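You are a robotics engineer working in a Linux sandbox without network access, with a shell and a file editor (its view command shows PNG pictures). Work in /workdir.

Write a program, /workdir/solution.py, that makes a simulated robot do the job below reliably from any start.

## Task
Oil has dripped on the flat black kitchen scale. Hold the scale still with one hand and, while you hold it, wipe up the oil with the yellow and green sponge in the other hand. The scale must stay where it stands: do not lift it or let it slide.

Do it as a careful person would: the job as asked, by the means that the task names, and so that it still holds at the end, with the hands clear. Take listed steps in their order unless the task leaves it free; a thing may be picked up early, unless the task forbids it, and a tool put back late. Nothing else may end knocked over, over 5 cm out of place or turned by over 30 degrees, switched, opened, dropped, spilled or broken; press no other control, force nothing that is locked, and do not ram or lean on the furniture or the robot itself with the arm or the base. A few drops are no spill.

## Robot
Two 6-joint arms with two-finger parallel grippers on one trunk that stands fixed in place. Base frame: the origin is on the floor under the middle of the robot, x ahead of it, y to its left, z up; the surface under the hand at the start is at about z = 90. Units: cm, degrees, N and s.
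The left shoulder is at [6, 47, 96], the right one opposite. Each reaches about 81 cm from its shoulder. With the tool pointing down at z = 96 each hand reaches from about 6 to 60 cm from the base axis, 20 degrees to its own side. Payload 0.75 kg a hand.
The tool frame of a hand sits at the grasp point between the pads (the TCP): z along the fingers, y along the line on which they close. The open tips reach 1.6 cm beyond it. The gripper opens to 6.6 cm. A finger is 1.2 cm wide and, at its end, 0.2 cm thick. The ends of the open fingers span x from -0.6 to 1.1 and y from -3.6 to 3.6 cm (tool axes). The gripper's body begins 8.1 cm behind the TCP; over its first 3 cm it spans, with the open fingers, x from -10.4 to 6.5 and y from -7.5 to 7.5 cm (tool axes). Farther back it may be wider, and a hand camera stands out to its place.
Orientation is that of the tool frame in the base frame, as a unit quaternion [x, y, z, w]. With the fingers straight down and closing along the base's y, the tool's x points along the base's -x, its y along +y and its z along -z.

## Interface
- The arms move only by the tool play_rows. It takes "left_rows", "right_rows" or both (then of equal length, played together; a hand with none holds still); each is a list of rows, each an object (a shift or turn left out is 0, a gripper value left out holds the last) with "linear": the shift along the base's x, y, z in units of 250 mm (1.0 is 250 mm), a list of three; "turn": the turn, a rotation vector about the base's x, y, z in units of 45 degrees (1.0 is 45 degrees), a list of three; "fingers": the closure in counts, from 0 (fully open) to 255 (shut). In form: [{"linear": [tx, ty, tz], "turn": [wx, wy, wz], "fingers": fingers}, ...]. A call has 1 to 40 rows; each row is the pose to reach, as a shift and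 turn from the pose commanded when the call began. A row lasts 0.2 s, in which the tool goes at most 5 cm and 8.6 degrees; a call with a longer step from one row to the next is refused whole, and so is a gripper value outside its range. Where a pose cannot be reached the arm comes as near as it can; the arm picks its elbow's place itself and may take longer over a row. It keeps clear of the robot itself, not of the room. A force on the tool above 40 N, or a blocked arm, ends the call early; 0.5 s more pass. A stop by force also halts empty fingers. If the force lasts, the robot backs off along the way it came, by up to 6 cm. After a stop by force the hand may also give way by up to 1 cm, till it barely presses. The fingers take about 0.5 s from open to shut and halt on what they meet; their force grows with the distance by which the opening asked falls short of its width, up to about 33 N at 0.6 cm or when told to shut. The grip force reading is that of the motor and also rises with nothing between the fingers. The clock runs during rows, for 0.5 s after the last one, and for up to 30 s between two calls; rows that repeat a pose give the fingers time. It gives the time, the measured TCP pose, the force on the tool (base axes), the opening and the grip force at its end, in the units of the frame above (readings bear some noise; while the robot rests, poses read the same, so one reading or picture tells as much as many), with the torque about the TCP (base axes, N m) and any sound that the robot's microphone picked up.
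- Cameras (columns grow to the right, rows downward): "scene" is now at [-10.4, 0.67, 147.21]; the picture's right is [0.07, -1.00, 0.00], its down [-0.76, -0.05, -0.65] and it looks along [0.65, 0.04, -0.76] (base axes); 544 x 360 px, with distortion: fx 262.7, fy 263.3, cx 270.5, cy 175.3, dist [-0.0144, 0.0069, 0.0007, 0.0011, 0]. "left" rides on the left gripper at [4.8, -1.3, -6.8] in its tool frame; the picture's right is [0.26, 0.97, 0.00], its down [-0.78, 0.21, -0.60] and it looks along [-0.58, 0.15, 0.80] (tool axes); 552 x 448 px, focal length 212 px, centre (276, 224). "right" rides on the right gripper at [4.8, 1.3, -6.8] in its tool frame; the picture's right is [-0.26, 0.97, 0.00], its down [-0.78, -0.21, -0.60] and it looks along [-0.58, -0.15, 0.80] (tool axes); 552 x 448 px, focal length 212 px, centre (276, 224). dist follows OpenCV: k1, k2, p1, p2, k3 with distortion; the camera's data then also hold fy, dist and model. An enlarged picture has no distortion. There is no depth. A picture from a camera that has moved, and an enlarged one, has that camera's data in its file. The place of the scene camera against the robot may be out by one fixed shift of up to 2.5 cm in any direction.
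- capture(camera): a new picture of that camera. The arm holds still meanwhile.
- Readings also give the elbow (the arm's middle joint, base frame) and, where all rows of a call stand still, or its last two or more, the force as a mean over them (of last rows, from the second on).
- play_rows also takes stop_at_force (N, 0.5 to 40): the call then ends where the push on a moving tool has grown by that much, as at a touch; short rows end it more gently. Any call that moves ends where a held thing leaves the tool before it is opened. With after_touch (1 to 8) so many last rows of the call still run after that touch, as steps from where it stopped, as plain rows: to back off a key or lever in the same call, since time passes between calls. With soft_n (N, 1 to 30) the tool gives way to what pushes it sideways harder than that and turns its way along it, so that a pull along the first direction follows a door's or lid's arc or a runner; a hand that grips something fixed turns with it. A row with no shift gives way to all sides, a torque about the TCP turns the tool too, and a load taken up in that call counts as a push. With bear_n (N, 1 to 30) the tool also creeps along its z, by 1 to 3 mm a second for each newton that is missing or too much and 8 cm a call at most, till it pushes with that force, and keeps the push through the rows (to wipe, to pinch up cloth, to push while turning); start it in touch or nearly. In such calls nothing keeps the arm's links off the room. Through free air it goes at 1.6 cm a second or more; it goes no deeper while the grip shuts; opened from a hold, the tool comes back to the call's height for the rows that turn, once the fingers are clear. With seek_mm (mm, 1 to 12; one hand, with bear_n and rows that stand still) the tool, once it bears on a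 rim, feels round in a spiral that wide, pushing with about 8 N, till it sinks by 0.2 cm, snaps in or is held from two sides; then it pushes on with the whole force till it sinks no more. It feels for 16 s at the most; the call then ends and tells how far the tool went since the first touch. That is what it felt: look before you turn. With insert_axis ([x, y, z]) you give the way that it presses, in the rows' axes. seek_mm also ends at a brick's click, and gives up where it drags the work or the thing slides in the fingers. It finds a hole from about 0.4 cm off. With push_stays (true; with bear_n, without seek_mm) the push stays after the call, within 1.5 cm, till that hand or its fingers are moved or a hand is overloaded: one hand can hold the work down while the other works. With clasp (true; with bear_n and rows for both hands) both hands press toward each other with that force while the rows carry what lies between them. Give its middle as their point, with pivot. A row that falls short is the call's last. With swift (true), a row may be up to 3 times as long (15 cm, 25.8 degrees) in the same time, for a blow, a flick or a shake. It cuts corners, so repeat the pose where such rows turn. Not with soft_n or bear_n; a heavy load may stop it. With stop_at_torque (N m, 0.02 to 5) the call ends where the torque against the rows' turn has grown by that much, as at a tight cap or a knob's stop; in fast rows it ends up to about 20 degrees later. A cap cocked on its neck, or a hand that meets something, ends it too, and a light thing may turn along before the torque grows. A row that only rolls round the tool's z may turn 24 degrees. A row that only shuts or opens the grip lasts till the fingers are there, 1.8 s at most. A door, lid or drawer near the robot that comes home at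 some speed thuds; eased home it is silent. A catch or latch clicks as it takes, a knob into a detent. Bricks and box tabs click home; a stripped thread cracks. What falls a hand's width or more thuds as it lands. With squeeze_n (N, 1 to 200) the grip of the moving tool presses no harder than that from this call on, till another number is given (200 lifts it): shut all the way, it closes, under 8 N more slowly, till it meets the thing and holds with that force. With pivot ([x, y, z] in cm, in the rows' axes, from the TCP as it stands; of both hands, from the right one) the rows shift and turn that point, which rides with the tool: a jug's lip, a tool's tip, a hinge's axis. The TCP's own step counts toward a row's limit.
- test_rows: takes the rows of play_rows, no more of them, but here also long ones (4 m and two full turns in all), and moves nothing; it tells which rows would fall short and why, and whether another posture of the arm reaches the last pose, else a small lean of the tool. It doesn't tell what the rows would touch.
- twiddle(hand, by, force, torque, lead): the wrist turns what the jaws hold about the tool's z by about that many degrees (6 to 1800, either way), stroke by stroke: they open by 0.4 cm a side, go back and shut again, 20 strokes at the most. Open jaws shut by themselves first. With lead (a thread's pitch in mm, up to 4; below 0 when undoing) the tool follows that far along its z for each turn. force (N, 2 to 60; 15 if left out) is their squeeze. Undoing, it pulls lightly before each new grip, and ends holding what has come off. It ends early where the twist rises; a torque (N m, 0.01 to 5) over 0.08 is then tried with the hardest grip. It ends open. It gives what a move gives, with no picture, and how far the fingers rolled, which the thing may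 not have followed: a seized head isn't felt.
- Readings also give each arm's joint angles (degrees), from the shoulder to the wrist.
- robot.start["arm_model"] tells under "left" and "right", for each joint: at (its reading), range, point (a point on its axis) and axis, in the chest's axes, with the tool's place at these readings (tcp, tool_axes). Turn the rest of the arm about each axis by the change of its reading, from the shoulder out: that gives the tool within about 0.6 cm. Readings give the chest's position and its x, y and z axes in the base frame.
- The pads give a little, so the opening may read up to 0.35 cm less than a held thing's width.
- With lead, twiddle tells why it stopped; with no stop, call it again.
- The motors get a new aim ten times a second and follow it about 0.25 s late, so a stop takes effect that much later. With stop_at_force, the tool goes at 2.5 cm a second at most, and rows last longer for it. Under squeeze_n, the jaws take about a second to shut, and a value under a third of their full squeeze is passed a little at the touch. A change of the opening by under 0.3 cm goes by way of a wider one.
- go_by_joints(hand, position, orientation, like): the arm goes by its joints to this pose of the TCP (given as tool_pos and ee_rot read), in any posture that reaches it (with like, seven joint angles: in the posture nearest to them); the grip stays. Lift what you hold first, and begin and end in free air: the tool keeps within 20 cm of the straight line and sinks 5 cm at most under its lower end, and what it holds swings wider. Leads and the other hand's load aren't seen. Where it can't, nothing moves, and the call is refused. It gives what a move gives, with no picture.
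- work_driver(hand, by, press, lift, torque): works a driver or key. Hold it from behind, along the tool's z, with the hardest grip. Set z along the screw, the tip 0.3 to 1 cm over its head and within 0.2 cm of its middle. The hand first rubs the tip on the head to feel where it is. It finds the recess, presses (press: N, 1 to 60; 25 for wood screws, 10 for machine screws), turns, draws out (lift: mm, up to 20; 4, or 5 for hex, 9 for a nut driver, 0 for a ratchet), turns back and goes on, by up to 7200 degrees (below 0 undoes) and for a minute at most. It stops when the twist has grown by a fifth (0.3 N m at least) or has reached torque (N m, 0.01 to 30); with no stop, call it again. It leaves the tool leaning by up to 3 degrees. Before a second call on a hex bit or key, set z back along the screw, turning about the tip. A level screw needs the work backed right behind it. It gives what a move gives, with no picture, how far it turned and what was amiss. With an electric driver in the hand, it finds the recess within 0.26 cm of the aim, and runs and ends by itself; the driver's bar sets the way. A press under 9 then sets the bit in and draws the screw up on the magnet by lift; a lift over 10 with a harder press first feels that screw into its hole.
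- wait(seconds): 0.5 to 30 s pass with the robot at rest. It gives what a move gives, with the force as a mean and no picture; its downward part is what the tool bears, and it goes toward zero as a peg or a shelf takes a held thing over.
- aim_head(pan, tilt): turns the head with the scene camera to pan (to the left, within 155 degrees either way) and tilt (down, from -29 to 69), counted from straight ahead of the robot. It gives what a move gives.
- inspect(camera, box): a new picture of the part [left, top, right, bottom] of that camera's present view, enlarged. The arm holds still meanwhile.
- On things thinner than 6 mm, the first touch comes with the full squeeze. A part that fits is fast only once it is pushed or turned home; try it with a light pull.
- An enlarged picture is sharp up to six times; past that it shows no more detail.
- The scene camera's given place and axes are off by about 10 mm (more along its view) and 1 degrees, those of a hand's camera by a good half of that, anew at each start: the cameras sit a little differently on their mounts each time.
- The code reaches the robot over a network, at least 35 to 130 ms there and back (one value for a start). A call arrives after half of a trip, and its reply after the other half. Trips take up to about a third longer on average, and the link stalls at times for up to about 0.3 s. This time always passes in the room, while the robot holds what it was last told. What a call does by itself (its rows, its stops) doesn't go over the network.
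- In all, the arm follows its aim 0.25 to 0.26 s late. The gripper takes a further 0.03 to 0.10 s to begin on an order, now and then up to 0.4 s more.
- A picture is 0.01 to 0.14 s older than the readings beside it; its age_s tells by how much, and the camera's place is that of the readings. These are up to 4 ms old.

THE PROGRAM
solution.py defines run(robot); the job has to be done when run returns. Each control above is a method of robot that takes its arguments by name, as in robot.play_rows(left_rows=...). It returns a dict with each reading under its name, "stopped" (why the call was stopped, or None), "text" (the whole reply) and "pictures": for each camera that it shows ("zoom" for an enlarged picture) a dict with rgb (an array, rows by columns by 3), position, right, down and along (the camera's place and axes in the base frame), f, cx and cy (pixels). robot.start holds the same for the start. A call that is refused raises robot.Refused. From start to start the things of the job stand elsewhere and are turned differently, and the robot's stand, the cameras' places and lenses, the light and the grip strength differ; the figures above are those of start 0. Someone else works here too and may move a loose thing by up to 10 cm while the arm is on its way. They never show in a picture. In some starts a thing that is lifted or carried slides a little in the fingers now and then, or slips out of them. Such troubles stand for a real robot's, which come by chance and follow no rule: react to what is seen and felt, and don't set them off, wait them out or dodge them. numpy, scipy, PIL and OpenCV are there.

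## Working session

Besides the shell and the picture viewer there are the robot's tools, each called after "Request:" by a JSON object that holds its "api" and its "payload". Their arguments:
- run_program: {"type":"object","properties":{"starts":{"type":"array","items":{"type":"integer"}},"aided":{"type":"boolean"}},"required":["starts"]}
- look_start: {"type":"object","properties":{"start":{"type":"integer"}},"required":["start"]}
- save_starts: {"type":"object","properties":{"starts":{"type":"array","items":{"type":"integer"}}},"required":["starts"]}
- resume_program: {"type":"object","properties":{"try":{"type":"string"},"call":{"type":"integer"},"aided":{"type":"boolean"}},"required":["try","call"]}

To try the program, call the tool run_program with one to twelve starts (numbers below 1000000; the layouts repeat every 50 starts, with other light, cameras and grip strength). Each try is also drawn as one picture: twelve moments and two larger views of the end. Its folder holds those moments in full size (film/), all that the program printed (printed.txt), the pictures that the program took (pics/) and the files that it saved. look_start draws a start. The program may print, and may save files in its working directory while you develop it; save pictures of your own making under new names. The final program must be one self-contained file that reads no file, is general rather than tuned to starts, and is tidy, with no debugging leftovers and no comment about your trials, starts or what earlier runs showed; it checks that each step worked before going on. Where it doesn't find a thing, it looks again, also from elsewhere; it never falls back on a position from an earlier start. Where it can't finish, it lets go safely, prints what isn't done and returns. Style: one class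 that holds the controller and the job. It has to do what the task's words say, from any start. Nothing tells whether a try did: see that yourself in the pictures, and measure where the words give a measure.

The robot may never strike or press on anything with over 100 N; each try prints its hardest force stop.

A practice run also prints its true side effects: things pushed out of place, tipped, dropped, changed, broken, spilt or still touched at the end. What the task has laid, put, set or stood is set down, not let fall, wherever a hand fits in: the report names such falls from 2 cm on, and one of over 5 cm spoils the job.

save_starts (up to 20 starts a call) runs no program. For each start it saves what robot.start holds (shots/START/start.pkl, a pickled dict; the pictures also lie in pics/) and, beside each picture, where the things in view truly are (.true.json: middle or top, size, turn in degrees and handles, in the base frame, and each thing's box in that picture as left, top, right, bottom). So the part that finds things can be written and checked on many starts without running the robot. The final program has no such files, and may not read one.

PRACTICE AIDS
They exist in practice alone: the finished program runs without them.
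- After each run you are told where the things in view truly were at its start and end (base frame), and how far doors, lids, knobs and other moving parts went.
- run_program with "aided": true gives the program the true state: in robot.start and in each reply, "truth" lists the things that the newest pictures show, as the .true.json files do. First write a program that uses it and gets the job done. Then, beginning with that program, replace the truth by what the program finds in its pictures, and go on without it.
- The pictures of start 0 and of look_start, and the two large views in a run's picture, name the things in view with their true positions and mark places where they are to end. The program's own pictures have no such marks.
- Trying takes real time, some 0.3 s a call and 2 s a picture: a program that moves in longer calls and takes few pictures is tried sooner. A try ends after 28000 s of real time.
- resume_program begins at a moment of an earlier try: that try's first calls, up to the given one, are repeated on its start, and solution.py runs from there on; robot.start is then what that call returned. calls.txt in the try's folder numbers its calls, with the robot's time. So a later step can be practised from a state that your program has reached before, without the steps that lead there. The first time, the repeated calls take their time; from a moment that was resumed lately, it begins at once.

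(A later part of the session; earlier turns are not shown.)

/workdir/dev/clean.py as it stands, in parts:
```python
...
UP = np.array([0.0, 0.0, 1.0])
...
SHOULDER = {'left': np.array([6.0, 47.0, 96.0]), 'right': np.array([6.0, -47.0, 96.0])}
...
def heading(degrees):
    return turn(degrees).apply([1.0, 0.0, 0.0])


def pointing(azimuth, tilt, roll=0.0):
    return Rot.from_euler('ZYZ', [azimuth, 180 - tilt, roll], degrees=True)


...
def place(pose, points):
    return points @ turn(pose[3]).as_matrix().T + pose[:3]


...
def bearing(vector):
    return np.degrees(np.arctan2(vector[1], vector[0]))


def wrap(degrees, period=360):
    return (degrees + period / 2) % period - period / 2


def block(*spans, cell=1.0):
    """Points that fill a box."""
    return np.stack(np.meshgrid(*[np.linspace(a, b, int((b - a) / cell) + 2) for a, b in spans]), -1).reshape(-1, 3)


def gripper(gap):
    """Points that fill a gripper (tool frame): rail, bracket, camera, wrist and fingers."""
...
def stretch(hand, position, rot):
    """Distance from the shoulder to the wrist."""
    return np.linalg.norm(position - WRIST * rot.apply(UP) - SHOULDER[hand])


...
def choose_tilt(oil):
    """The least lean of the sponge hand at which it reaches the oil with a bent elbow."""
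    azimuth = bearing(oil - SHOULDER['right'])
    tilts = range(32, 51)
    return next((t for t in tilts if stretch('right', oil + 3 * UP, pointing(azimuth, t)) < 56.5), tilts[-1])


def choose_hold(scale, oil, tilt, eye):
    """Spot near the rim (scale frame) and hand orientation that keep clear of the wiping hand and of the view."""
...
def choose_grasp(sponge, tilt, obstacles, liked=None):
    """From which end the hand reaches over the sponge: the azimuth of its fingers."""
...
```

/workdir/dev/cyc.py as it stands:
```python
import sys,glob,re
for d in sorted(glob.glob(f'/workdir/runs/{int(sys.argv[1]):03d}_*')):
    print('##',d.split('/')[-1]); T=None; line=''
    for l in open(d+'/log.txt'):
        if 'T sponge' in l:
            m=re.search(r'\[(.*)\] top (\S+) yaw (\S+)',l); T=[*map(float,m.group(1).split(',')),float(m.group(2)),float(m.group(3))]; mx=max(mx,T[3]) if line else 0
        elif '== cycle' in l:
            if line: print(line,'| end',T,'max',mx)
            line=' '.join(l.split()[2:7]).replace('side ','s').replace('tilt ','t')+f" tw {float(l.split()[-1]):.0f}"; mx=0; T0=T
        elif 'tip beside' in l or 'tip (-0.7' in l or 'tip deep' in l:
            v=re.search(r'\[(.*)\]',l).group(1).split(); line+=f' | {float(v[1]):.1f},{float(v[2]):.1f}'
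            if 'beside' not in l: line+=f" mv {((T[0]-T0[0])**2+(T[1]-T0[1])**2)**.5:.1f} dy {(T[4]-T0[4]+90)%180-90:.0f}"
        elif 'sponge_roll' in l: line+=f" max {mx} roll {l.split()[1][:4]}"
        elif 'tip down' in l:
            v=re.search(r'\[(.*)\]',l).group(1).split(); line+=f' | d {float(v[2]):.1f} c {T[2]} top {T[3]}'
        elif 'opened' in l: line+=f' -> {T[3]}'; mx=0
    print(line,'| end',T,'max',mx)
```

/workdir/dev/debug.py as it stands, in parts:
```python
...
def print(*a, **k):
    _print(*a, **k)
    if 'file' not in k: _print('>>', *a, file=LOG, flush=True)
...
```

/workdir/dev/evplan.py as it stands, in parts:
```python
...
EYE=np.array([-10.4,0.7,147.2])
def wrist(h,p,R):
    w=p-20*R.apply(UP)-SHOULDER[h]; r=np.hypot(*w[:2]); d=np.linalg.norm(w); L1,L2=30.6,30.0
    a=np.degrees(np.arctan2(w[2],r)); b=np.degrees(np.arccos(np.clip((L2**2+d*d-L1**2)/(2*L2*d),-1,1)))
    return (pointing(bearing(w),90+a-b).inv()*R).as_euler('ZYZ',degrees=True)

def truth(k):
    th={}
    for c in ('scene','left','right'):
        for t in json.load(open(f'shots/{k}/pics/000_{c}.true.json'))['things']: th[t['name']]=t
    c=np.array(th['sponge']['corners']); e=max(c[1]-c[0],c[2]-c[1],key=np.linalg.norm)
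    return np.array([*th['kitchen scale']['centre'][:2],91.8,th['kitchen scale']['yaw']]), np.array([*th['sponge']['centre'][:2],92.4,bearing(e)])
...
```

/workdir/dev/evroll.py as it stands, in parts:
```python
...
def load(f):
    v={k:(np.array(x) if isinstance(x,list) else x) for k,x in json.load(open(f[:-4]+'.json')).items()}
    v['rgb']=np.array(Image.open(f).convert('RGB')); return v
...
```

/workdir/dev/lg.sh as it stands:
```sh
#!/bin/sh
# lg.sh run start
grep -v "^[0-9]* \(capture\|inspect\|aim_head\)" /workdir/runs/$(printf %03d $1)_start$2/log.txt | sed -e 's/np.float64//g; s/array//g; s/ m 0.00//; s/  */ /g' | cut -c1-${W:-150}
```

```bash
cd /workdir; ls runs | tail -30; python dev/cyc.py 17; W=170 dev/lg.sh 17 5 | head -60
```

```text
012_start13
012_start23
013_start0
013_start13
013_start23
013_start29
014_start0
014_start13
014_start2
014_start23
014_start29
014_start7
015_start0
015_start13
015_start2
015_start23
015_start29
015_start7
016_start2
016_start23
016_start29
016_start7
017_start11
017_start16
017_start2
017_start23
017_start24
017_start29
017_start5
017_start7
## 017_start11
0 s1 t49 tw 7 | 0.8,-0.4 | -0.9,-1.0 mv 0.8 dy 4 | -1.1,-2.7 mv 1.4 dy 2 max 94.0 roll 10.6 | d 0.4 c 92.9 top 96.4 -> 96.9 | end [33.7, -22.7, 91.6, 93.2, 50.0] max 96.9
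1 s1 t49 tw 7 | -0.8,0.1 | -2.5,-0.3 mv 0.0 dy 0 | -3.4,-1.7 mv 0.1 dy 0 max 93.2 roll -0.8 | d 0.6 c 92.4 top 94.9 -> 93.2 | end [34.7, -20.5, 91.6, 93.2, 48.0] max 0
2 s1 t49 tw 7 | -1.4,-0.1 | -3.1,-0.4 mv 0.0 dy 0 | -4.0,-1.7 mv 0.2 dy 2 max 93.3 roll -0.3 | d 0.4 c 92.2 top 94.5 -> 93.2 | end [35.4, -19.0, 91.6, 93.2, 45.0] max 0
## 017_start16
0 s-1 t32 tw -86 | 0.8,-0.6 | -0.9,-1.2 mv 0.8 dy -5 | -1.7,-2.3 mv 1.6 dy -10 max 93.3 roll 5.23 | d 0.2 c 94.1 top 98.1 -> 93.2 | end [43.6, -23.2, 91.6, 93.2, -51.0] max 0
1 s-1 t32 tw -86 | 0.8,-0.6 | -0.8,-1.1 mv 0.7 dy -7 | -1.6,-2.4 mv 1.4 dy -11 max 93.4 roll 9.98 | d 0.2 c 94.4 top 98.5 -> 93.2 | end [44.0, -23.1, 91.6, 93.2, 81.0] max 0
2 s-1 t32 tw -86 | 0.8,-0.4 | -0.9,0.0 mv 0.0 dy 0 | -1.6,-2.4 mv 0.0 dy 1 max 93.5 roll 11.1 | d 0.4 c 93.9 top 98.2 -> 93.2 | end [43.7, -23.9, 91.6, 93.2, -71.0] max 0
## 017_start2
0 s-1 t32 tw -41 | 1.0,-0.8 | -0.6,-1.2 mv 0.8 dy -2 | -1.4,-2.3 mv 1.7 dy -2 max 93.2 roll 2.31 | d 0.3 c 93.3 top 96.7 -> 93.2 | end [43.8, -19.4, 91.6, 93.2, -8.0] max 0
1 s-1 t32 tw -41 | 1.1,-0.5 | -0.4,-1.1 mv 0.6 dy -3 | -1.4,-2.3 mv 1.7 dy -5 max 93.2 roll 3.39 | d 0.3 c 93.2 top 96.6 -> 93.2 | end [44.3, -19.5, 91.6, 93.2, -12.0] max 0
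2 s-1 t32 tw -41 | 0.9,-0.6 | -0.6,-1.2 mv 0.8 dy -1 | -1.3,-2.4 mv 1.6 dy -3 max 93.2 roll 2.67 | d 0.4 c 93.4 top 96.9 -> 93.2 | end [44.1, -19.3, 91.6, 93.2, -12.0] max 0
## 017_start23
0 s-1 t50 tw -46 | 0.7,-0.4 | -0.8,-1.0 mv 0.9 dy -1 | -1.7,-2.4 mv 1.9 dy -2 max 93.2 roll 3.61 | d 0.5 c 93.6 top 97.3 -> 93.2 | end [42.3, -20.6, 91.6, 93.2, -13.0] max 0
1 s-1 t50 tw -46 | 0.7,-0.5 | -0.7,-1.1 mv 0.8 dy -2 | -1.5,-2.4 mv 1.7 dy -3 max 93.2 roll 3.61 | d 0.4 c 93.4 top 97.0 -> 93.2 | end [42.5, -20.5, 91.6, 93.2, -14.0] max 0
2 s-1 t50 tw -46 | 0.8,-0.6 | -0.7,-1.2 mv 0.9 dy -2 | -1.4,-2.4 mv 1.7 dy -4 max 93.2 roll 3.60 | d 0.4 c 93.5 top 97.0 -> 93.2 | end [42.6, -20.7, 91.6, 93.2, -15.0] max 0
## 017_start24
0 s1 t35 tw 58 | 0.9,-0.4 | -0.7,-1.1 mv 0.4 dy 3 | -1.6,-2.4 mv 1.3 dy 5 max 93.2 roll -0.8 | d 0.3 c 94.2 top 97.9 -> 93.2 | end [42.1, -9.7, 91.6, 93.2, -75.0] max 0
1 s1 t35 tw 58 | 0.7,-0.5 | -0.7,-1.1 mv 0.4 dy 3 | -1.6,-2.4 mv 1.4 dy 4 max 93.2 roll -0.8 | d 0.4 c 94.2 top 97.8 -> 93.2 | end [42.3, -9.6, 91.6, 93.2, -75.0] max 0
2 s1 t35 tw 58 | 0.7,-0.3 | -0.6,-1.0 mv 0.4 dy 3 | -1.6,-2.3 mv 1.5 dy 4 max 93.2 roll -2.0 | d 0.4 c 94.1 top 97.7 -> 93.2 | end [42.0, -10.2, 91.6, 93.2, -75.0] max 0
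## 017_start29
0 s1 t32 tw 28 | 0.8,-0.6 | -0.7,-1.2 mv 0.1 dy -1 | -1.7,-2.3 mv 1.2 dy -1 max 93.2 roll 0.29 | d 0.4 c 93.7 top 97.2 -> 93.2 | end [30.0, -22.7, 91.6, 93.2, 75.0] max 0
1 s1 t32 tw 28 | 0.9,-0.6 | -0.6,-1.2 mv 0.2 dy 1 | -1.6,-2.4 mv 1.1 dy 0 max 93.3 roll -0.4 | d 0.5 c 93.8 top 97.4 -> 93.2 | end [30.2, -22.5, 91.6, 93.2, 78.0] max 0
2 s1 t32 tw 28 | 1.0,-0.6 | -0.6,-1.3 mv 0.2 dy 1 | -1.4,-2.3 mv 1.1 dy 0 max 93.2 roll 0.14 | d 0.4 c 93.7 top 97.2 -> 93.2 | end [30.2, -22.7, 91.6, 93.2, 78.0] max 0
## 017_start5
0 s-1 t38 tw -100 | 1.0,-0.4 | -0.8,0.5 mv 0.0 dy 0 | -1.5,-2.4 mv 0.1 dy -1 max 93.7 roll 6.38 | d 0.4 c 92.4 top 95.5 -> 93.2 | end [41.0, -13.8, 91.6, 93.2, -62.0] max 0
1 s-1 t38 tw -100 | 0.8,-0.5 | -0.8,-0.7 mv 0.9 dy -4 | -1.6,-2.4 mv 1.4 dy -7 max 93.6 roll 7.08 | d 0.5 c 93.3 top 96.9 -> 93.2 | end [43.1, -12.6, 91.6, 93.2, -67.0] max 0
2 s-1 t38 tw -100 | 0.8,-0.9 | -0.8,0.4 mv 0.0 dy 0 | -1.7,-2.3 mv 0.1 dy 0 max 93.7 roll 5.08 | d 0.4 c 92.5 top 95.8 -> 93.2 | end [40.5, -14.0, 91.6, 93.2, -77.0] max 0
## 017_start7
0 s-1 t32 tw -43 | 0.9,-0.6 | -0.6,-1.1 mv 0.4 dy -2 | -1.4,-2.3 mv 1.3 dy -4 max 93.2 roll 4.23 | d 0.5 c 93.6 top 97.1 -> 93.2 | end [41.7, -10.8, 91.6, 93.2, -3.0] max 0
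1 s-1 t32 tw -43 | 1.0,-0.6 | -0.6,-1.2 mv 0.5 dy -1 | -1.2,-2.3 mv 1.2 dy -1 max 93.2 roll 2.99 | d 0.4 c 93.6 top 97.1 -> 93.2 | end [41.4, -10.8, 91.6, 93.2, 1.0] max 0
2 s-1 t32 tw -43 | 0.8,-0.3 | -0.7,-1.1 mv 0.5 dy -2 | -1.6,-2.3 mv 1.5 dy -5 max 93.2 roll 4.25 | d 0.4 c 93.6 top 97.2 -> 93.2 | end [41.6, -10.7, 91.6, 93.2, -2.0] max 0
1 2.0 move<park<prepare l [ 28.2 32.73 110.05] st 43.1 F [10.3, -8.9, 4.9] gap 6.59 0.0 - 
 T sponge [44.9, -11.5, 91.6] top 93.2 yaw -56
 calibrate (([-0.49, -0.25, 0.44]), (1.0))
3 5.2 move<park<prepare r [ 28.34 -39.97 110.47] st 41.7 F [11.2, 5.5, 6.2] gap 6.59 0.1 - 
 calibrate (([-0.63, -0.51, 0.95]), (1.0))
 fit_scale [ 40.46 9.58 96.31 251.87] tip [0. 0.] sc 1.00 seen 1.00
 find_scale 0.6292007542977001
 fit_scale [ 40.15 9.52 96.69 251.9 ] tip [0. 0.] sc 0.80 seen 1.00
 find_oil [(18.34, ([-0.17, 2.03]), ([5.1, 4.9]))]
 choose_tilt 38
 fit_sponge [ 43.98 -11.29 97.85 123.36] tip [-0. 0.] sc 1.00 seen 1.00
 choose_grasp 303.3577199022693
== cycle 0 side -1 tilt 38 twist -99.87820551464972
10 11.1 move r [ 39.13 -7.12 103.6 ] st 56.8 F [-9.9, -25.2, -7.5] gap 6.59 0.1 - 
 fit_sponge [ 44.82 -10.85 93.62 127.65] tip [-0.14 -2.53] sc 1.00 seen 1.00
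12 12.8 move r [41.61 -8.56 98.65] st 54.7 F [11.0, 24.2, 2.1] gap 6.59 0.1 - 
13 14.0 move r [ 41.82 -8.93 100.29] st 54.6 F [9.2, 16.7, 0.9] gap 6.59 0.0 - 
 fit_sponge [ 44.69 -11.07 93.46 307.53] tip [-0.16 -2.26] sc 1.00 seen 1.00
15 15.6 move r [ 42.8 -10.74 97.44] st 52.5 F [12.4, 21.6, 0.5] gap 6.59 0.0 - 
 fit_sponge [ 44.47 -11.24 93.2 307.53] tip [-0. -1.46] sc 0.98 seen 0.93
 tip hover [-0.94 0.58 1.6 ] B z 3.78
17 17.3 move r [ 42.74 -11.24 95.62] st 51.4 F [10.9, 17.4, 1.0] gap 6.59 0.1 - 
18 18.6 r [ 42.67 -11.27 95.5 ] st 51.2 F [9.8, 15.2, 1.7] gap 6.59 0.1 - 
 tip beside [-0.61 0.96 -0.39] B z 1.92
19 20.2 r [ 43.42 -10.57 96.47] st 52.5 F [-11.3, -17.8, -3.3] gap 6.59 0.1 - 
 tip (-0.6, -0.3, 18) [-0.69 -0.04 0.6 ] B z 2.86
20 21.8 r [44.23 -9.87 96.06] st 55.2 F [-13.7, -20.3, -3.3] gap 6.59 0.0 - 
 tip (-0.7, -1.0, 11) [-0.77 -0.81 0.51] B z 2.02
21 23.6 r [44.88 -9.34 95.32] st 57.8 F [-11.7, -17.8, -3.4] gap 6.59 0.1 - 
 tip (-0.9, -1.5, 3) [-0.78 -1.35 0.19] B z 0.78
22 25.1 r [44.99 -9.25 94.87] st 58.6 F [-17.6, -26.8, -4.7] gap 6.59 0.2 - 
 tip (-1.2, -1.6, 0) [-0.8 -1.39 -0.09] B z 0.15
23 26.5 r [45.1 -9.18 93.49] st 58.3 F [5.2, 9.9, 9.7] gap 6.59 0.0 - 
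 T sponge [44.9, -11.5, 91.6] top 93.4 yaw -57
24 27.9 r [45.11 -9.24 92.75] st 58.2 F [7.7, 14.3, 14.0] gap 6.59 0.0 - 
 T sponge [44.8, -11.6, 91.6] top 93.7 yaw -57
25 29.2 r [45.16 -9.23 92.56] st 58.1 F [9.9, 16.6, 15.4] gap 6.59 0.1 - 
 tip deep [-0.66 -1.54 -2.39] B z -2.16
 sponge_roll 6.38703929846551
27 33.5 r [45.16 -9.31 92.58] st 58.0 F [9.4, 18.5, 18.0] gap 3.0 6.7 - 
 T sponge [45.3, -11.3, 91.5] top 93.7 yaw -57
28 35.5 move<rise r [45.02 -9.11 96.1 ] st 59.2 F [-9.6, -13.5, -2.4] gap 1.52 3.7 - 
 T sponge [45.0, -11.2, 93.0] top 96.0 yaw -57
29 36.7 move<rise r [45.22 -9.33 96.45] st 59.2 F [-9.6, -15.3, -7.5] gap 0.82 9.7 - 
 T sponge [45.3, -11.4, 93.4] top 96.4 yaw -56
30 37.6 move<rise r [45.19 -9.35 96.68] st 59.2 F [-0.8, -0.2, -5.8] gap 0.82 9.8 - 
 T sponge [45.3, -11.4, 93.6] top 96.6 yaw -56
31 39.4 move r [36.5 -7.94 98.66] st 57.2 F [13.8, 25.3, 2.0] gap 0.82 9.5 - 
 T sponge [36.7, -10.1, 95.7] top 98.7 yaw -56
32 41.2 move r [ 42.15 -11.81 97.73] st 55.7 F [17.7, 19.8, 4.3] gap 0.82 9.4 - 
 T sponge [41.0, -12.6, 94.3] top 98.6 yaw -68
33 42.5 move r [ 42.35 -11.81 95.6 ] st 54.8 F [16.3, 18.9, 4.4] gap 0.82 9.1 - 
 T sponge [41.1, -13.1, 92.7] top 96.0 yaw -69
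34 43.9 r [ 42.32 -11.86 95.28] st 54.6 F [15.0, 16.6, 4.0] gap 0.82 9.0 - 
 T sponge [41.1, -13.2, 92.4] top 95.5 yaw -69
 tip down [0.33 0.42 0.4 ] B z 0.43
35 45.7 r [ 42.35 -11.87 95.07] st 54.5 F [10.4, 11.4, -0.9] gap 6.59 0.1 - 
 T sponge [41.0, -13.8, 91.6] top 93.2 yaw -62
 opened
 fit_sponge [ 41.18 -13.35 93.19 301.64] tip [0.21 0.37] sc 0.84 seen 0.83
```

View /workdir/start0/pics/000_scene.png

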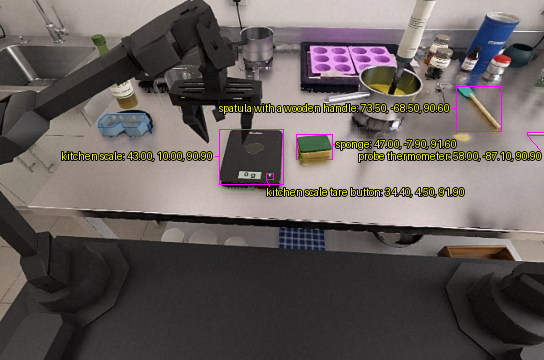

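```bash
cd /workdir; cat dev/evpan.py; cat dev/ls.py; W=210 dev/lg.sh 17 11 | sed -n 12,34p
```

```text
exec(open('dev/evplan.py').read().split("if __name__")[0])
def pan(sc):
    dx=5*(sc[0]>47.5); dy=min((0,-5,-10),key=lambda d:abs(sc[1]-10-d))
    h=np.linspace([66.4,-25.8,100.5],[55.9,-10.2,101.8],40)
    body=np.array([[72+8.7*np.cos(a),-33.9+8.7*np.sin(a),z] for a in np.linspace(0,6.3,60) for z in range(90,103,2)])
    return cKDTree(np.r_[h,body]+[dx,dy,0])
def beside(sp,az,side,t,height,aside,roll):
    ahead,left=heading(az),heading(az+90)
    rot=Rot.from_rotvec(-side*roll*ahead,degrees=True)*pointing(az,t)
    back=0.9*np.tan(np.radians(t))*max(height-1.2,0)-0.3
    tip=np.array([*sp[:2],93.2])+side*(3+aside)*left+height*UP-back*ahead
    return tip-rot.apply([.62,side*3.3,1.6]),rot
G=gripper(6.6)
for k in range(40):
    sc,sp=truth(k); oil=place(sc,np.array([0,2.3,0])); t=choose_tilt(oil)
    spot,R=choose_hold(sc,oil,t,EYE); at=place(sc,spot); P=at-1.6*R.apply(UP)+R.apply(gripper(0))
    ob=cKDTree(np.concatenate([place(sc,block((-8.5,8.5),(-11,11),(0,0))),P]))
    sp[2]=93.2; a=choose_grasp(sp,t,ob); T=pan(sc); out=''
    for az in (a,a+180):
        side=1 if (SHOULDER['right']-sp[:3])@heading(az+90)>0 else -1
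        poses=[beside(sp,az,side,t,*w) for w in ((8,.8,20),(1.2,.8,20),(-2.3,-1.6,0))]
        p,r=poses[-1]; poses.append((p+4*UP,r))
        p,r=beside(sp,az,side,t,-2.3,.3,0); nose=np.array([*sp[:2],90])+4.5*heading(az); dip=Rot.from_rotvec(35*heading(az+90),degrees=True)
        poses.append((nose+dip.apply(p-nose),dip*r))
        cl=np.array([T.query(p+r.apply(G))[0].min()-1.1 for p,r in poses]); st=[stretch('right',p,r) for p,r in poses]
        if az==a: bad=cl.min()<5 or max(st)>57 or min(st)<25
        out+=f' | az {wrap(az):.0f} tw {wrap(az-bearing(sp[:3]-SHOULDER["right"])):.0f} cl {cl} st {min(st):.0f}-{max(st):.0f} J5 {max(abs(wrist("right",p,r)[1]) for p,r in poses):.0f}'
    if bad: print(k,sp[:2],t,out)
import pickle, json, glob, sys, numpy as np
for s in sorted(int(p.split('/')[1]) for p in glob.glob('shots/*')):
    d=pickle.load(open(f'shots/{s}/start.pkl','rb'))
    th={}
    for c in ('scene','left','right'):
        for t in json.load(open(f'shots/{s}/pics/000_{c}.true.json'))['things']: th[t['name']]=t
    sc=th.get('kitchen scale'); sp=th.get('sponge'); b=th.get('kitchen scale tare button')
    c=np.array(sp['corners']); e1=c[1]-c[0]; e2=c[2]-c[1]
    print(s,'scale',sc['centre'],sc['size'],sc['yaw'],'btn',b and b['centre'],'sponge',sp['centre'],sp['top_z'],np.round([np.linalg.norm(e1[:2]),np.linalg.norm(e2[:2]),np.degrees(np.arctan2(e1[1],e1[0]))],1),'L',d['left_tool_pos'],'R',d['right_tool_pos'],d['head pan, tilt'],d['chest position'], [k for k in th if k not in('kitchen scale','sponge','kitchen scale tare button')])
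 choose_grasp 49.599173668777155
== cycle 0 side 1 tilt 49 twist 6.831030378555852
10 11.7 move r [ 25.89 -28.37 103.8 ] st 23.6 F [5.3, 5.4, 5.2] gap 6.6 0.1 - 
 fit_sponge [ 33.9 -23.76 93.53 47.14] tip [ 2.35 -2.1 ] sc 1.00 seen 1.00
12 13.6 move r [ 29.51 -26.52 99.89] st 23.8 F [-7.7, -6.5, -2.1] gap 6.6 0.0 - 
 fit_sponge [ 34.13 -23.81 93.34 47.05] tip [ 1.89 -1.65] sc 1.00 seen 1.00
14 15.3 move r [ 32.17 -24.26 97.26] st 24.5 F [-7.5, -6.0, 0.7] gap 6.6 0.0 - 
 fit_sponge [ 34.29 -23.8 93.3 46.71] tip [ 1.38 -0.73] sc 0.99 seen 1.00
 tip hover [-1.05 0.82 1.41] B z 3.63
16 17.1 move r [ 32.52 -23.95 95.72] st 23.3 F [1.3, -0.2, 4.3] gap 6.6 0.1 - 
17 18.5 r [ 32.52 -23.98 95.39] st 23.2 F [-0.6, 0.8, 3.1] gap 6.6 0.2 - 
 tip beside [-0.5 0.75 -0.44] B z 1.81
18 20.1 r [ 33.3 -24.71 95.11] st 23.2 F [-1.4, 1.6, 0.6] gap 6.6 0.1 - 
 tip (-0.6, -0.3, 18) [-0.51 -0.24 -0.64] B z 1.41
19 22.0 r [ 33.81 -25.48 94.47] st 23.1 F [-5.1, -0.8, 1.0] gap 6.6 0.0 - 
 T sponge [34.5, -23.3, 91.6] top 93.2 yaw 54
 tip (-0.7, -1.0, 11) [-0.72 -0.87 -0.96] B z 0.34
20 23.2 r [ 33.93 -25.41 94.48] st 23.1 F [-3.4, 3.1, 3.9] gap 6.6 0.2 - ["right hand out of reach, approached as far as the arm can: row 3 (row 3: the arm can't take that pose from this posture; short by 0.5 c
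 T sponge [34.7, -23.4, 91.7] top 93.3 yaw 53
 tip (-0.9, -1.5, 3) [-0.54 -0.87 -0.87] B z 0.28
21 24.8 r [ 34.07 -25.44 94.1 ] st 22.8 F [-2.5, 5.0, 5.7] gap 6.6 0.0 - 
 T sponge [34.9, -23.4, 91.6] top 93.2 yaw 52
 tip (-1.2, -1.6, 0) [-0.4 -0.93 -1.13] B z -0.21
```

```bash
cd /workdir; cat dev/evplan.py; cat dev/base.py; ls shots | wc -l; python -c "
import pickle
s=pickle.load(open('shots/0/start.pkl','rb'))
for j in s['arm_model']['right'].items(): print(j)
"
```

```text
import sys,json,time
exec(open('dev/core.py').read()+open('dev/plan.py').read())
np.set_printoptions(precision=1, suppress=True, linewidth=200)
EYE=np.array([-10.4,0.7,147.2])
def wrist(h,p,R):
    w=p-20*R.apply(UP)-SHOULDER[h]; r=np.hypot(*w[:2]); d=np.linalg.norm(w); L1,L2=30.6,30.0
    a=np.degrees(np.arctan2(w[2],r)); b=np.degrees(np.arccos(np.clip((L2**2+d*d-L1**2)/(2*L2*d),-1,1)))
    return (pointing(bearing(w),90+a-b).inv()*R).as_euler('ZYZ',degrees=True)

def truth(k):
    th={}
    for c in ('scene','left','right'):
        for t in json.load(open(f'shots/{k}/pics/000_{c}.true.json'))['things']: th[t['name']]=t
    c=np.array(th['sponge']['corners']); e=max(c[1]-c[0],c[2]-c[1],key=np.linalg.norm)
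    return np.array([*th['kitchen scale']['centre'][:2],91.8,th['kitchen scale']['yaw']]), np.array([*th['sponge']['centre'][:2],92.4,bearing(e)])
def camview(p,R):
    return dict(position=p+R.apply([4.8,-1.3,-6.8]),right=R.apply([.26,.97,0]),down=R.apply([-.78,.21,-.6]),along=R.apply([-.58,.15,.8]),f=212,cx=276,cy=224)
if __name__=='__main__':
  for k in range(40):
    sc,sp=truth(k); oil=place(sc,np.array([0,2.3,0])); t=choose_tilt(oil); t0=time.time()
    spot,R=choose_hold(sc,oil,t,EYE); dt=time.time()-t0; at=place(sc,spot); p=at-1.6*R.apply(UP); P=p+R.apply(gripper(0))
    az=bearing(oil-SHOULDER['right']); H=pointing(az,t).apply(gripper(3.2))
    cl=min(cKDTree(P).query(H+z*UP+oil+c)[0].min() for c in turn(az).apply(LOOP) for z in (2,4.5))
    cs=min(cKDTree(P).query(turn(az).apply(block((-4.5,4.5),(-3,3),(0,3.2)))+oil+c)[0].min() for c in turn(az).apply(LOOP))
    seen=[]
    for d in (13,7):
        u=project(camview(p+d*UP,R),place(sc,rim(SCALE_SIZE,2,1)[:,0])); seen.append(((u>0)&(u<[552,448])).all(1).mean())
    ob=cKDTree(np.concatenate([place(sc,block((-8.5,8.5),(-11,11),(0,0))),P]))
    a=choose_grasp(sp,t,ob); G=pointing(a,t); Q=sp[:3]+G.apply(gripper(6.6))
    hov=sp[:3]+8*(UP-0.8*np.tan(np.radians(t))*heading(a))
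    print(k,f't{t} st{stretch("right",oil+3*UP,pointing(az,t)):.1f} | spot',spot[:2],f'lean {bearing(R.apply(UP)):.0f} cl {cl:.1f} cs {cs:.1f} x {P[:,0].max():.0f} st {stretch("left",p+13*UP,R):.0f} seen {seen[0]:.2f} {seen[1]:.2f}',wrist('left',p,R).round(),f'| az {wrap(a):.0f} room {ob.query(Q)[0].min():.1f} x {Q[:,0].max():.0f} st {stretch("right",sp[:3],G):.0f} {stretch("right",hov,G):.0f}',wrist('right',sp[:3],G).round())
  print(dt)
import pickle, time
import numpy as np
from scipy.spatial.transform import Rotation as Rot
np.set_printoptions(precision=2, suppress=True, linewidth=200)

def down(yaw):
    return Rot.from_euler('z', yaw, degrees=True) * Rot.from_quat([0, 1, 0, 0])

class Base:
    def __init__(s, robot):
        s.robot = robot; s.last = robot.start; s.log = []
    def note(s, r, tag):
        s.last = {**s.last, **r}
        s.log.append((tag, r))
        return r
    def pos(s, h): return np.array(s.last[h + '_tool_pos'], float)
    def rot(s, h): return Rot.from_quat(s.last[h + '_ee_rot'])
    def rows(s, h, p, R, n, fingers=None):
        d = np.array(p, float) - s.pos(h); w = (R * s.rot(h).inv()).as_rotvec(degrees=True)
        out = []
        for i in range(1, n + 1):
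            t = i / n
            row = {'linear': (d * t / 25).tolist(), 'turn': (w * t / 45).tolist()}
            if fingers is not None: row['fingers'] = fingers
            out.append(row)
        return out
    def move(s, goals, step=3.5, tag='', fingers=None, hold=1, **kw):
        n = 1
        for h, (p, R) in goals.items():
            n = max(n, int(np.ceil(np.linalg.norm(np.array(p) - s.pos(h)) / step)), int(np.ceil(np.degrees((R * s.rot(h).inv()).magnitude()) / 7)))
        a = {}
        for h, (p, R) in goals.items():
            r = s.rows(h, p, R, n, fingers); a[h + '_rows'] = r + r[-1:] * hold
        r = s.note(s.robot.play_rows(**a, **kw), tag)
        for h, (p, R) in goals.items():
            print(tag, h, 't', r['time'], 'at', s.pos(h), 'err', s.pos(h) - p, (s.rot(h) * R.inv()).as_rotvec(degrees=True), 'F', r[h + '_contact_force'], 'gap', r[h + '_finger_gap'], r[h + '_grip_force'], r['stopped'], list(r.get('pictures', {})))
        return r
    def cap(s, c, tag=''):
        return s.note(s.robot.capture(camera=c), tag or 'cap')
    def save(s):
        pickle.dump(s.log, open('log.pkl', 'wb'))
    def truth(s, r=None):
        t = (r or s.last)['truth']
        if isinstance(t, dict): t = t['things']
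        return {x['name']: x for x in t}
40
('at', [-37.68, 2.58, 0.0, 84.63, -0.03, 94.97, -37.71])
('range', [[-175.0, 175.0], [-104.0, 70.0], [0.0, 0.0], [2.0, 178.0], [-175.0, 175.0], [-105.0, 126.0], [-175.0, 175.0]])
('point', [[6.0, -47.0, -4.8], [6.0, -47.0, 0.0], [6.0, -47.0, 0.0], [11.78, -51.46, 29.7], [27.59, -63.67, 30.67], [35.49, -69.78, 31.16], [35.17, -69.54, 20.69]])
('axis', [[0.0, 0.0, 1.0], [0.6112, 0.7915, 0.0], [0.0, 0.0, 0.0], [0.6112, 0.7915, 0.0], [0.7905, -0.6105, 0.0486], [0.6112, 0.7915, -0.0006], [-0.0306, 0.0229, -0.9993]])
('slides', [False, False, False, False, False, False, False])
('tcp', [34.89, -69.32, 11.2])
('tool_axes', [[-0.9996, -0.0001, 0.0298], [0.0005, 0.9997, 0.0229], [-0.0298, 0.0229, -0.9993]])
```

```bash
cd /workdir; grep -h "out of reach" runs/017_start11/log.txt | cut -c1-420 | head -4; cat > dev/evw.py <<'E'
exec(open('dev/evplan.py').read().split("if __name__")[0])
def beside(sp,az,side,t,height,aside,roll):
    ahead,left=heading(az),heading(az+90)
    rot=Rot.from_rotvec(-side*roll*ahead,degrees=True)*pointing(az,t)
    back=0.9*np.tan(np.radians(t))*max(height-1.2,0)+0.9
    tip=np.array([*sp[:2],93.2])+side*(3+aside)*left+height*UP-back*ahead
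    return tip-rot.apply([.62,side*3.3,1.6]),rot
def bend(p,r):
    a,b,c=wrist('right',p,r); return np.array([b*np.cos(np.radians(a)),b*np.sin(np.radians(a))]).round()
for k in range(40):
    sc,sp=truth(k); oil=place(sc,np.array([0,2.3,0])); t=choose_tilt(oil)
    az0=bearing(oil-SHOULDER['right'])
    t2=next((t for t in range(20,60) if stretch('right',oil-2*heading(az0)+2.5*UP,pointing(az0,t))<57),60)
    spot,R=choose_hold(sc,oil,t,EYE); at=place(sc,spot); P=at-1.6*R.apply(UP)+R.apply(gripper(0))
    ob=cKDTree(np.concatenate([place(sc,block((-8.5,8.5),(-11,11),(0,0))),P]))
    sp[2]=93.2; az=choose_grasp(sp,t,ob)
    side=1 if (SHOULDER['right']-sp[:3])@heading(az+90)>0 else -1
    poses=[beside(sp,az,side,t,*w) for w in ((8,.8,20),(1.2,2.5,20),(-2.3,-1.6,0))]
    print(k,'oil d %.0f'%np.linalg.norm((oil-SHOULDER['right'])[:2]),'t',t,t2,'sp d %.0f'%np.linalg.norm((sp[:3]-SHOULDER['right'])[:2]),'tw %.0f'%wrap(az-bearing(sp[:3]-SHOULDER["right"])),*[bend(*p) for p in poses], 'st %.0f'%stretch('right',*poses[-1]))
E
python dev/evw.py
```

```text
20 23.2  r [ 33.93 -25.41  94.48] st 23.1 F [-3.4, 3.1, 3.9] gap 6.6 0.2 -  ["right hand out of reach, approached as far as the arm can: row 3 (row 3: the arm can't take that pose from this posture; short by 0.5 cm and 4.0 degrees)"]
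28 38.2 move r [ 30.49 -23.64  98.62] st 24.5 F [24.7, -7.0, -5.3] gap 2.0 7.3 -  ['right hand out of reach, approached as far as the arm can: row 3 (row 3: joint 4 at its end (1 is at the shoulder); short by 0.8 cm and 1.0 degrees)']
29 39.7 move r [ 29.71 -23.58  98.4 ] st 24.2 F [20.4, -4.4, -3.4] gap 2.75 4.4 -  ['right hand out of reach, approached as far as the arm can: row 1 (row 1: joint 4 at its end (1 is at the shoulder); short by 0.6 cm and 1.0 degrees)']
31 42.3 move r [ 34.58 -23.99  98.05] st 37.0 F [-9.0, -7.0, -3.4] gap 1.95 7.4 -  ['right hand out of reach, approached as far as the arm can: row 1 (row 1: joint 4 at its end (1 is at the shoulder); short by 0.7 cm and 2.0 degrees)']
0 oil d 69 t 46 38 sp d 57 tw 57 [38. 45.] [25. 38.] [43. 50.] st 53
1 oil d 69 t 46 38 sp d 55 tw -60 [ 39. -48.] [ 26. -41.] [ 43. -51.] st 52
2 oil d 64 t 32 23 sp d 50 tw -42 [ 42. -14.] [29. -9.] [ 42. -28.] st 45
3 oil d 61 t 32 20 sp d 40 tw 15 [ 42. -13.] [ 28. -15.] [26. 13.] st 32
4 oil d 65 t 34 26 sp d 44 tw 17 [38. -9.] [ 25. -12.] [25. 15.] st 36
5 oil d 67 t 40 32 sp d 53 tw -99 [ 71. -69.] [ 59. -58.] [ 83. -64.] st 60
6 oil d 65 t 32 25 sp d 42 tw -60 [ 47. -32.] [ 32. -26.] [ 47. -35.] st 41
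7 oil d 63 t 32 21 sp d 51 tw -43 [ 42. -15.] [ 29. -10.] [ 43. -29.] st 46
8 oil d 61 t 32 20 sp d 39 tw 58 [47. 31.] [31. 25.] [45. 35.] st 39
9 oil d 65 t 33 26 sp d 37 tw -55 [ 46. -32.] [ 30. -24.] [ 42. -35.] st 37
10 oil d 68 t 43 35 sp d 46 tw 47 [33. 36.] [18. 27.] [31. 41.] st 41
11 oil d 70 t 50 41 sp d 37 tw 9 [ 28. -13.] [  4. -16.] [-3. 16.] st 23
12 oil d 63 t 32 21 sp d 47 tw 28 [40.  1.] [27. -3.] [34. 21.] st 40
13 oil d 70 t 50 41 sp d 56 tw 9 [17. -8.] [  8. -11.] [ 6. 12.] st 41
14 oil d 70 t 47 38 sp d 39 tw -28 [ 27. -23.] [  7. -10.] [ 11. -33.] st 29
15 oil d 66 t 35 27 sp d 53 tw -35 [ 38. -11.] [26. -6.] [ 37. -27.] st 46
16 oil d 58 t 32 20 sp d 46 tw -87 [ 61. -47.] [ 48. -42.] [ 68. -42.] st 50
17 oil d 64 t 32 23 sp d 39 tw -7 [44. 22.] [30. 22.] [24. -8.] st 31
18 oil d 63 t 32 20 sp d 35 tw -43 [ 46. -20.] [ 29. -12.] [ 36. -30.] st 32
19 oil d 61 t 32 20 sp d 35 tw 84 [60. 47.] [46. 42.] [60. 39.] st 40
20 oil d 64 t 32 23 sp d 34 tw 52 [48. 30.] [31. 21.] [41. 34.] st 33
21 oil d 61 t 32 20 sp d 37 tw 45 [45. 21.] [28. 14.] [38. 31.] st 34
22 oil d 68 t 40 33 sp d 43 tw 15 [31. -7.] [ 17. -11.] [15. 16.] st 33
23 oil d 72 t 50 45 sp d 45 tw -46 [ 28. -46.] [ 10. -34.] [ 22. -47.] st 39
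24 oil d 65 t 33 26 sp d 54 tw 57 [47. 28.] [34. 23.] [54. 37.] st 52
25 oil d 66 t 36 28 sp d 46 tw 25 [35.  2.] [22. -3.] [26. 21.] st 38
26 oil d 64 t 32 22 sp d 39 tw 29 [41.  2.] [26. -3.] [30. 22.] st 34
27 oil d 65 t 33 26 sp d 44 tw 38 [40. 13.] [25.  8.] [35. 28.] st 39
28 oil d 65 t 33 26 sp d 37 tw -88 [ 62. -50.] [ 48. -44.] [ 63. -41.] st 42
29 oil d 61 t 32 20 sp d 33 tw 30 [47.  5.] [29. -3.] [31. 24.] st 28
30 oil d 61 t 32 20 sp d 40 tw -19 [42.  9.] [27. 12.] [ 27. -16.] st 33
31 oil d 69 t 46 37 sp d 48 tw -56 [ 36. -47.] [ 20. -38.] [ 35. -48.] st 44
32 oil d 69 t 47 38 sp d 46 tw -87 [ 58. -68.] [ 45. -59.] [ 61. -61.] st 51
33 oil d 70 t 48 39 sp d 45 tw 29 [22. 21.] [ 5. 11.] [11. 32.] st 34
34 oil d 66 t 37 29 sp d 44 tw 59 [43. 38.] [28. 31.] [44. 41.] st 42
35 oil d 68 t 42 34 sp d 48 tw 44 [33. 31.] [18. 23.] [31. 38.] st 42
36 oil d 66 t 37 29 sp d 44 tw -84 [ 58. -53.] [ 44. -46.] [ 62. -47.] st 48
37 oil d 65 t 32 25 sp d 44 tw 18 [ 41. -10.] [ 28. -12.] [28. 15.] st 37
38 oil d 61 t 32 20 sp d 35 tw 73 [55. 43.] [40. 37.] [53. 38.] st 38
39 oil d 65 t 33 26 sp d 38 tw 23 [42. -3.] [26. -8.] [27. 20.] st 31
```

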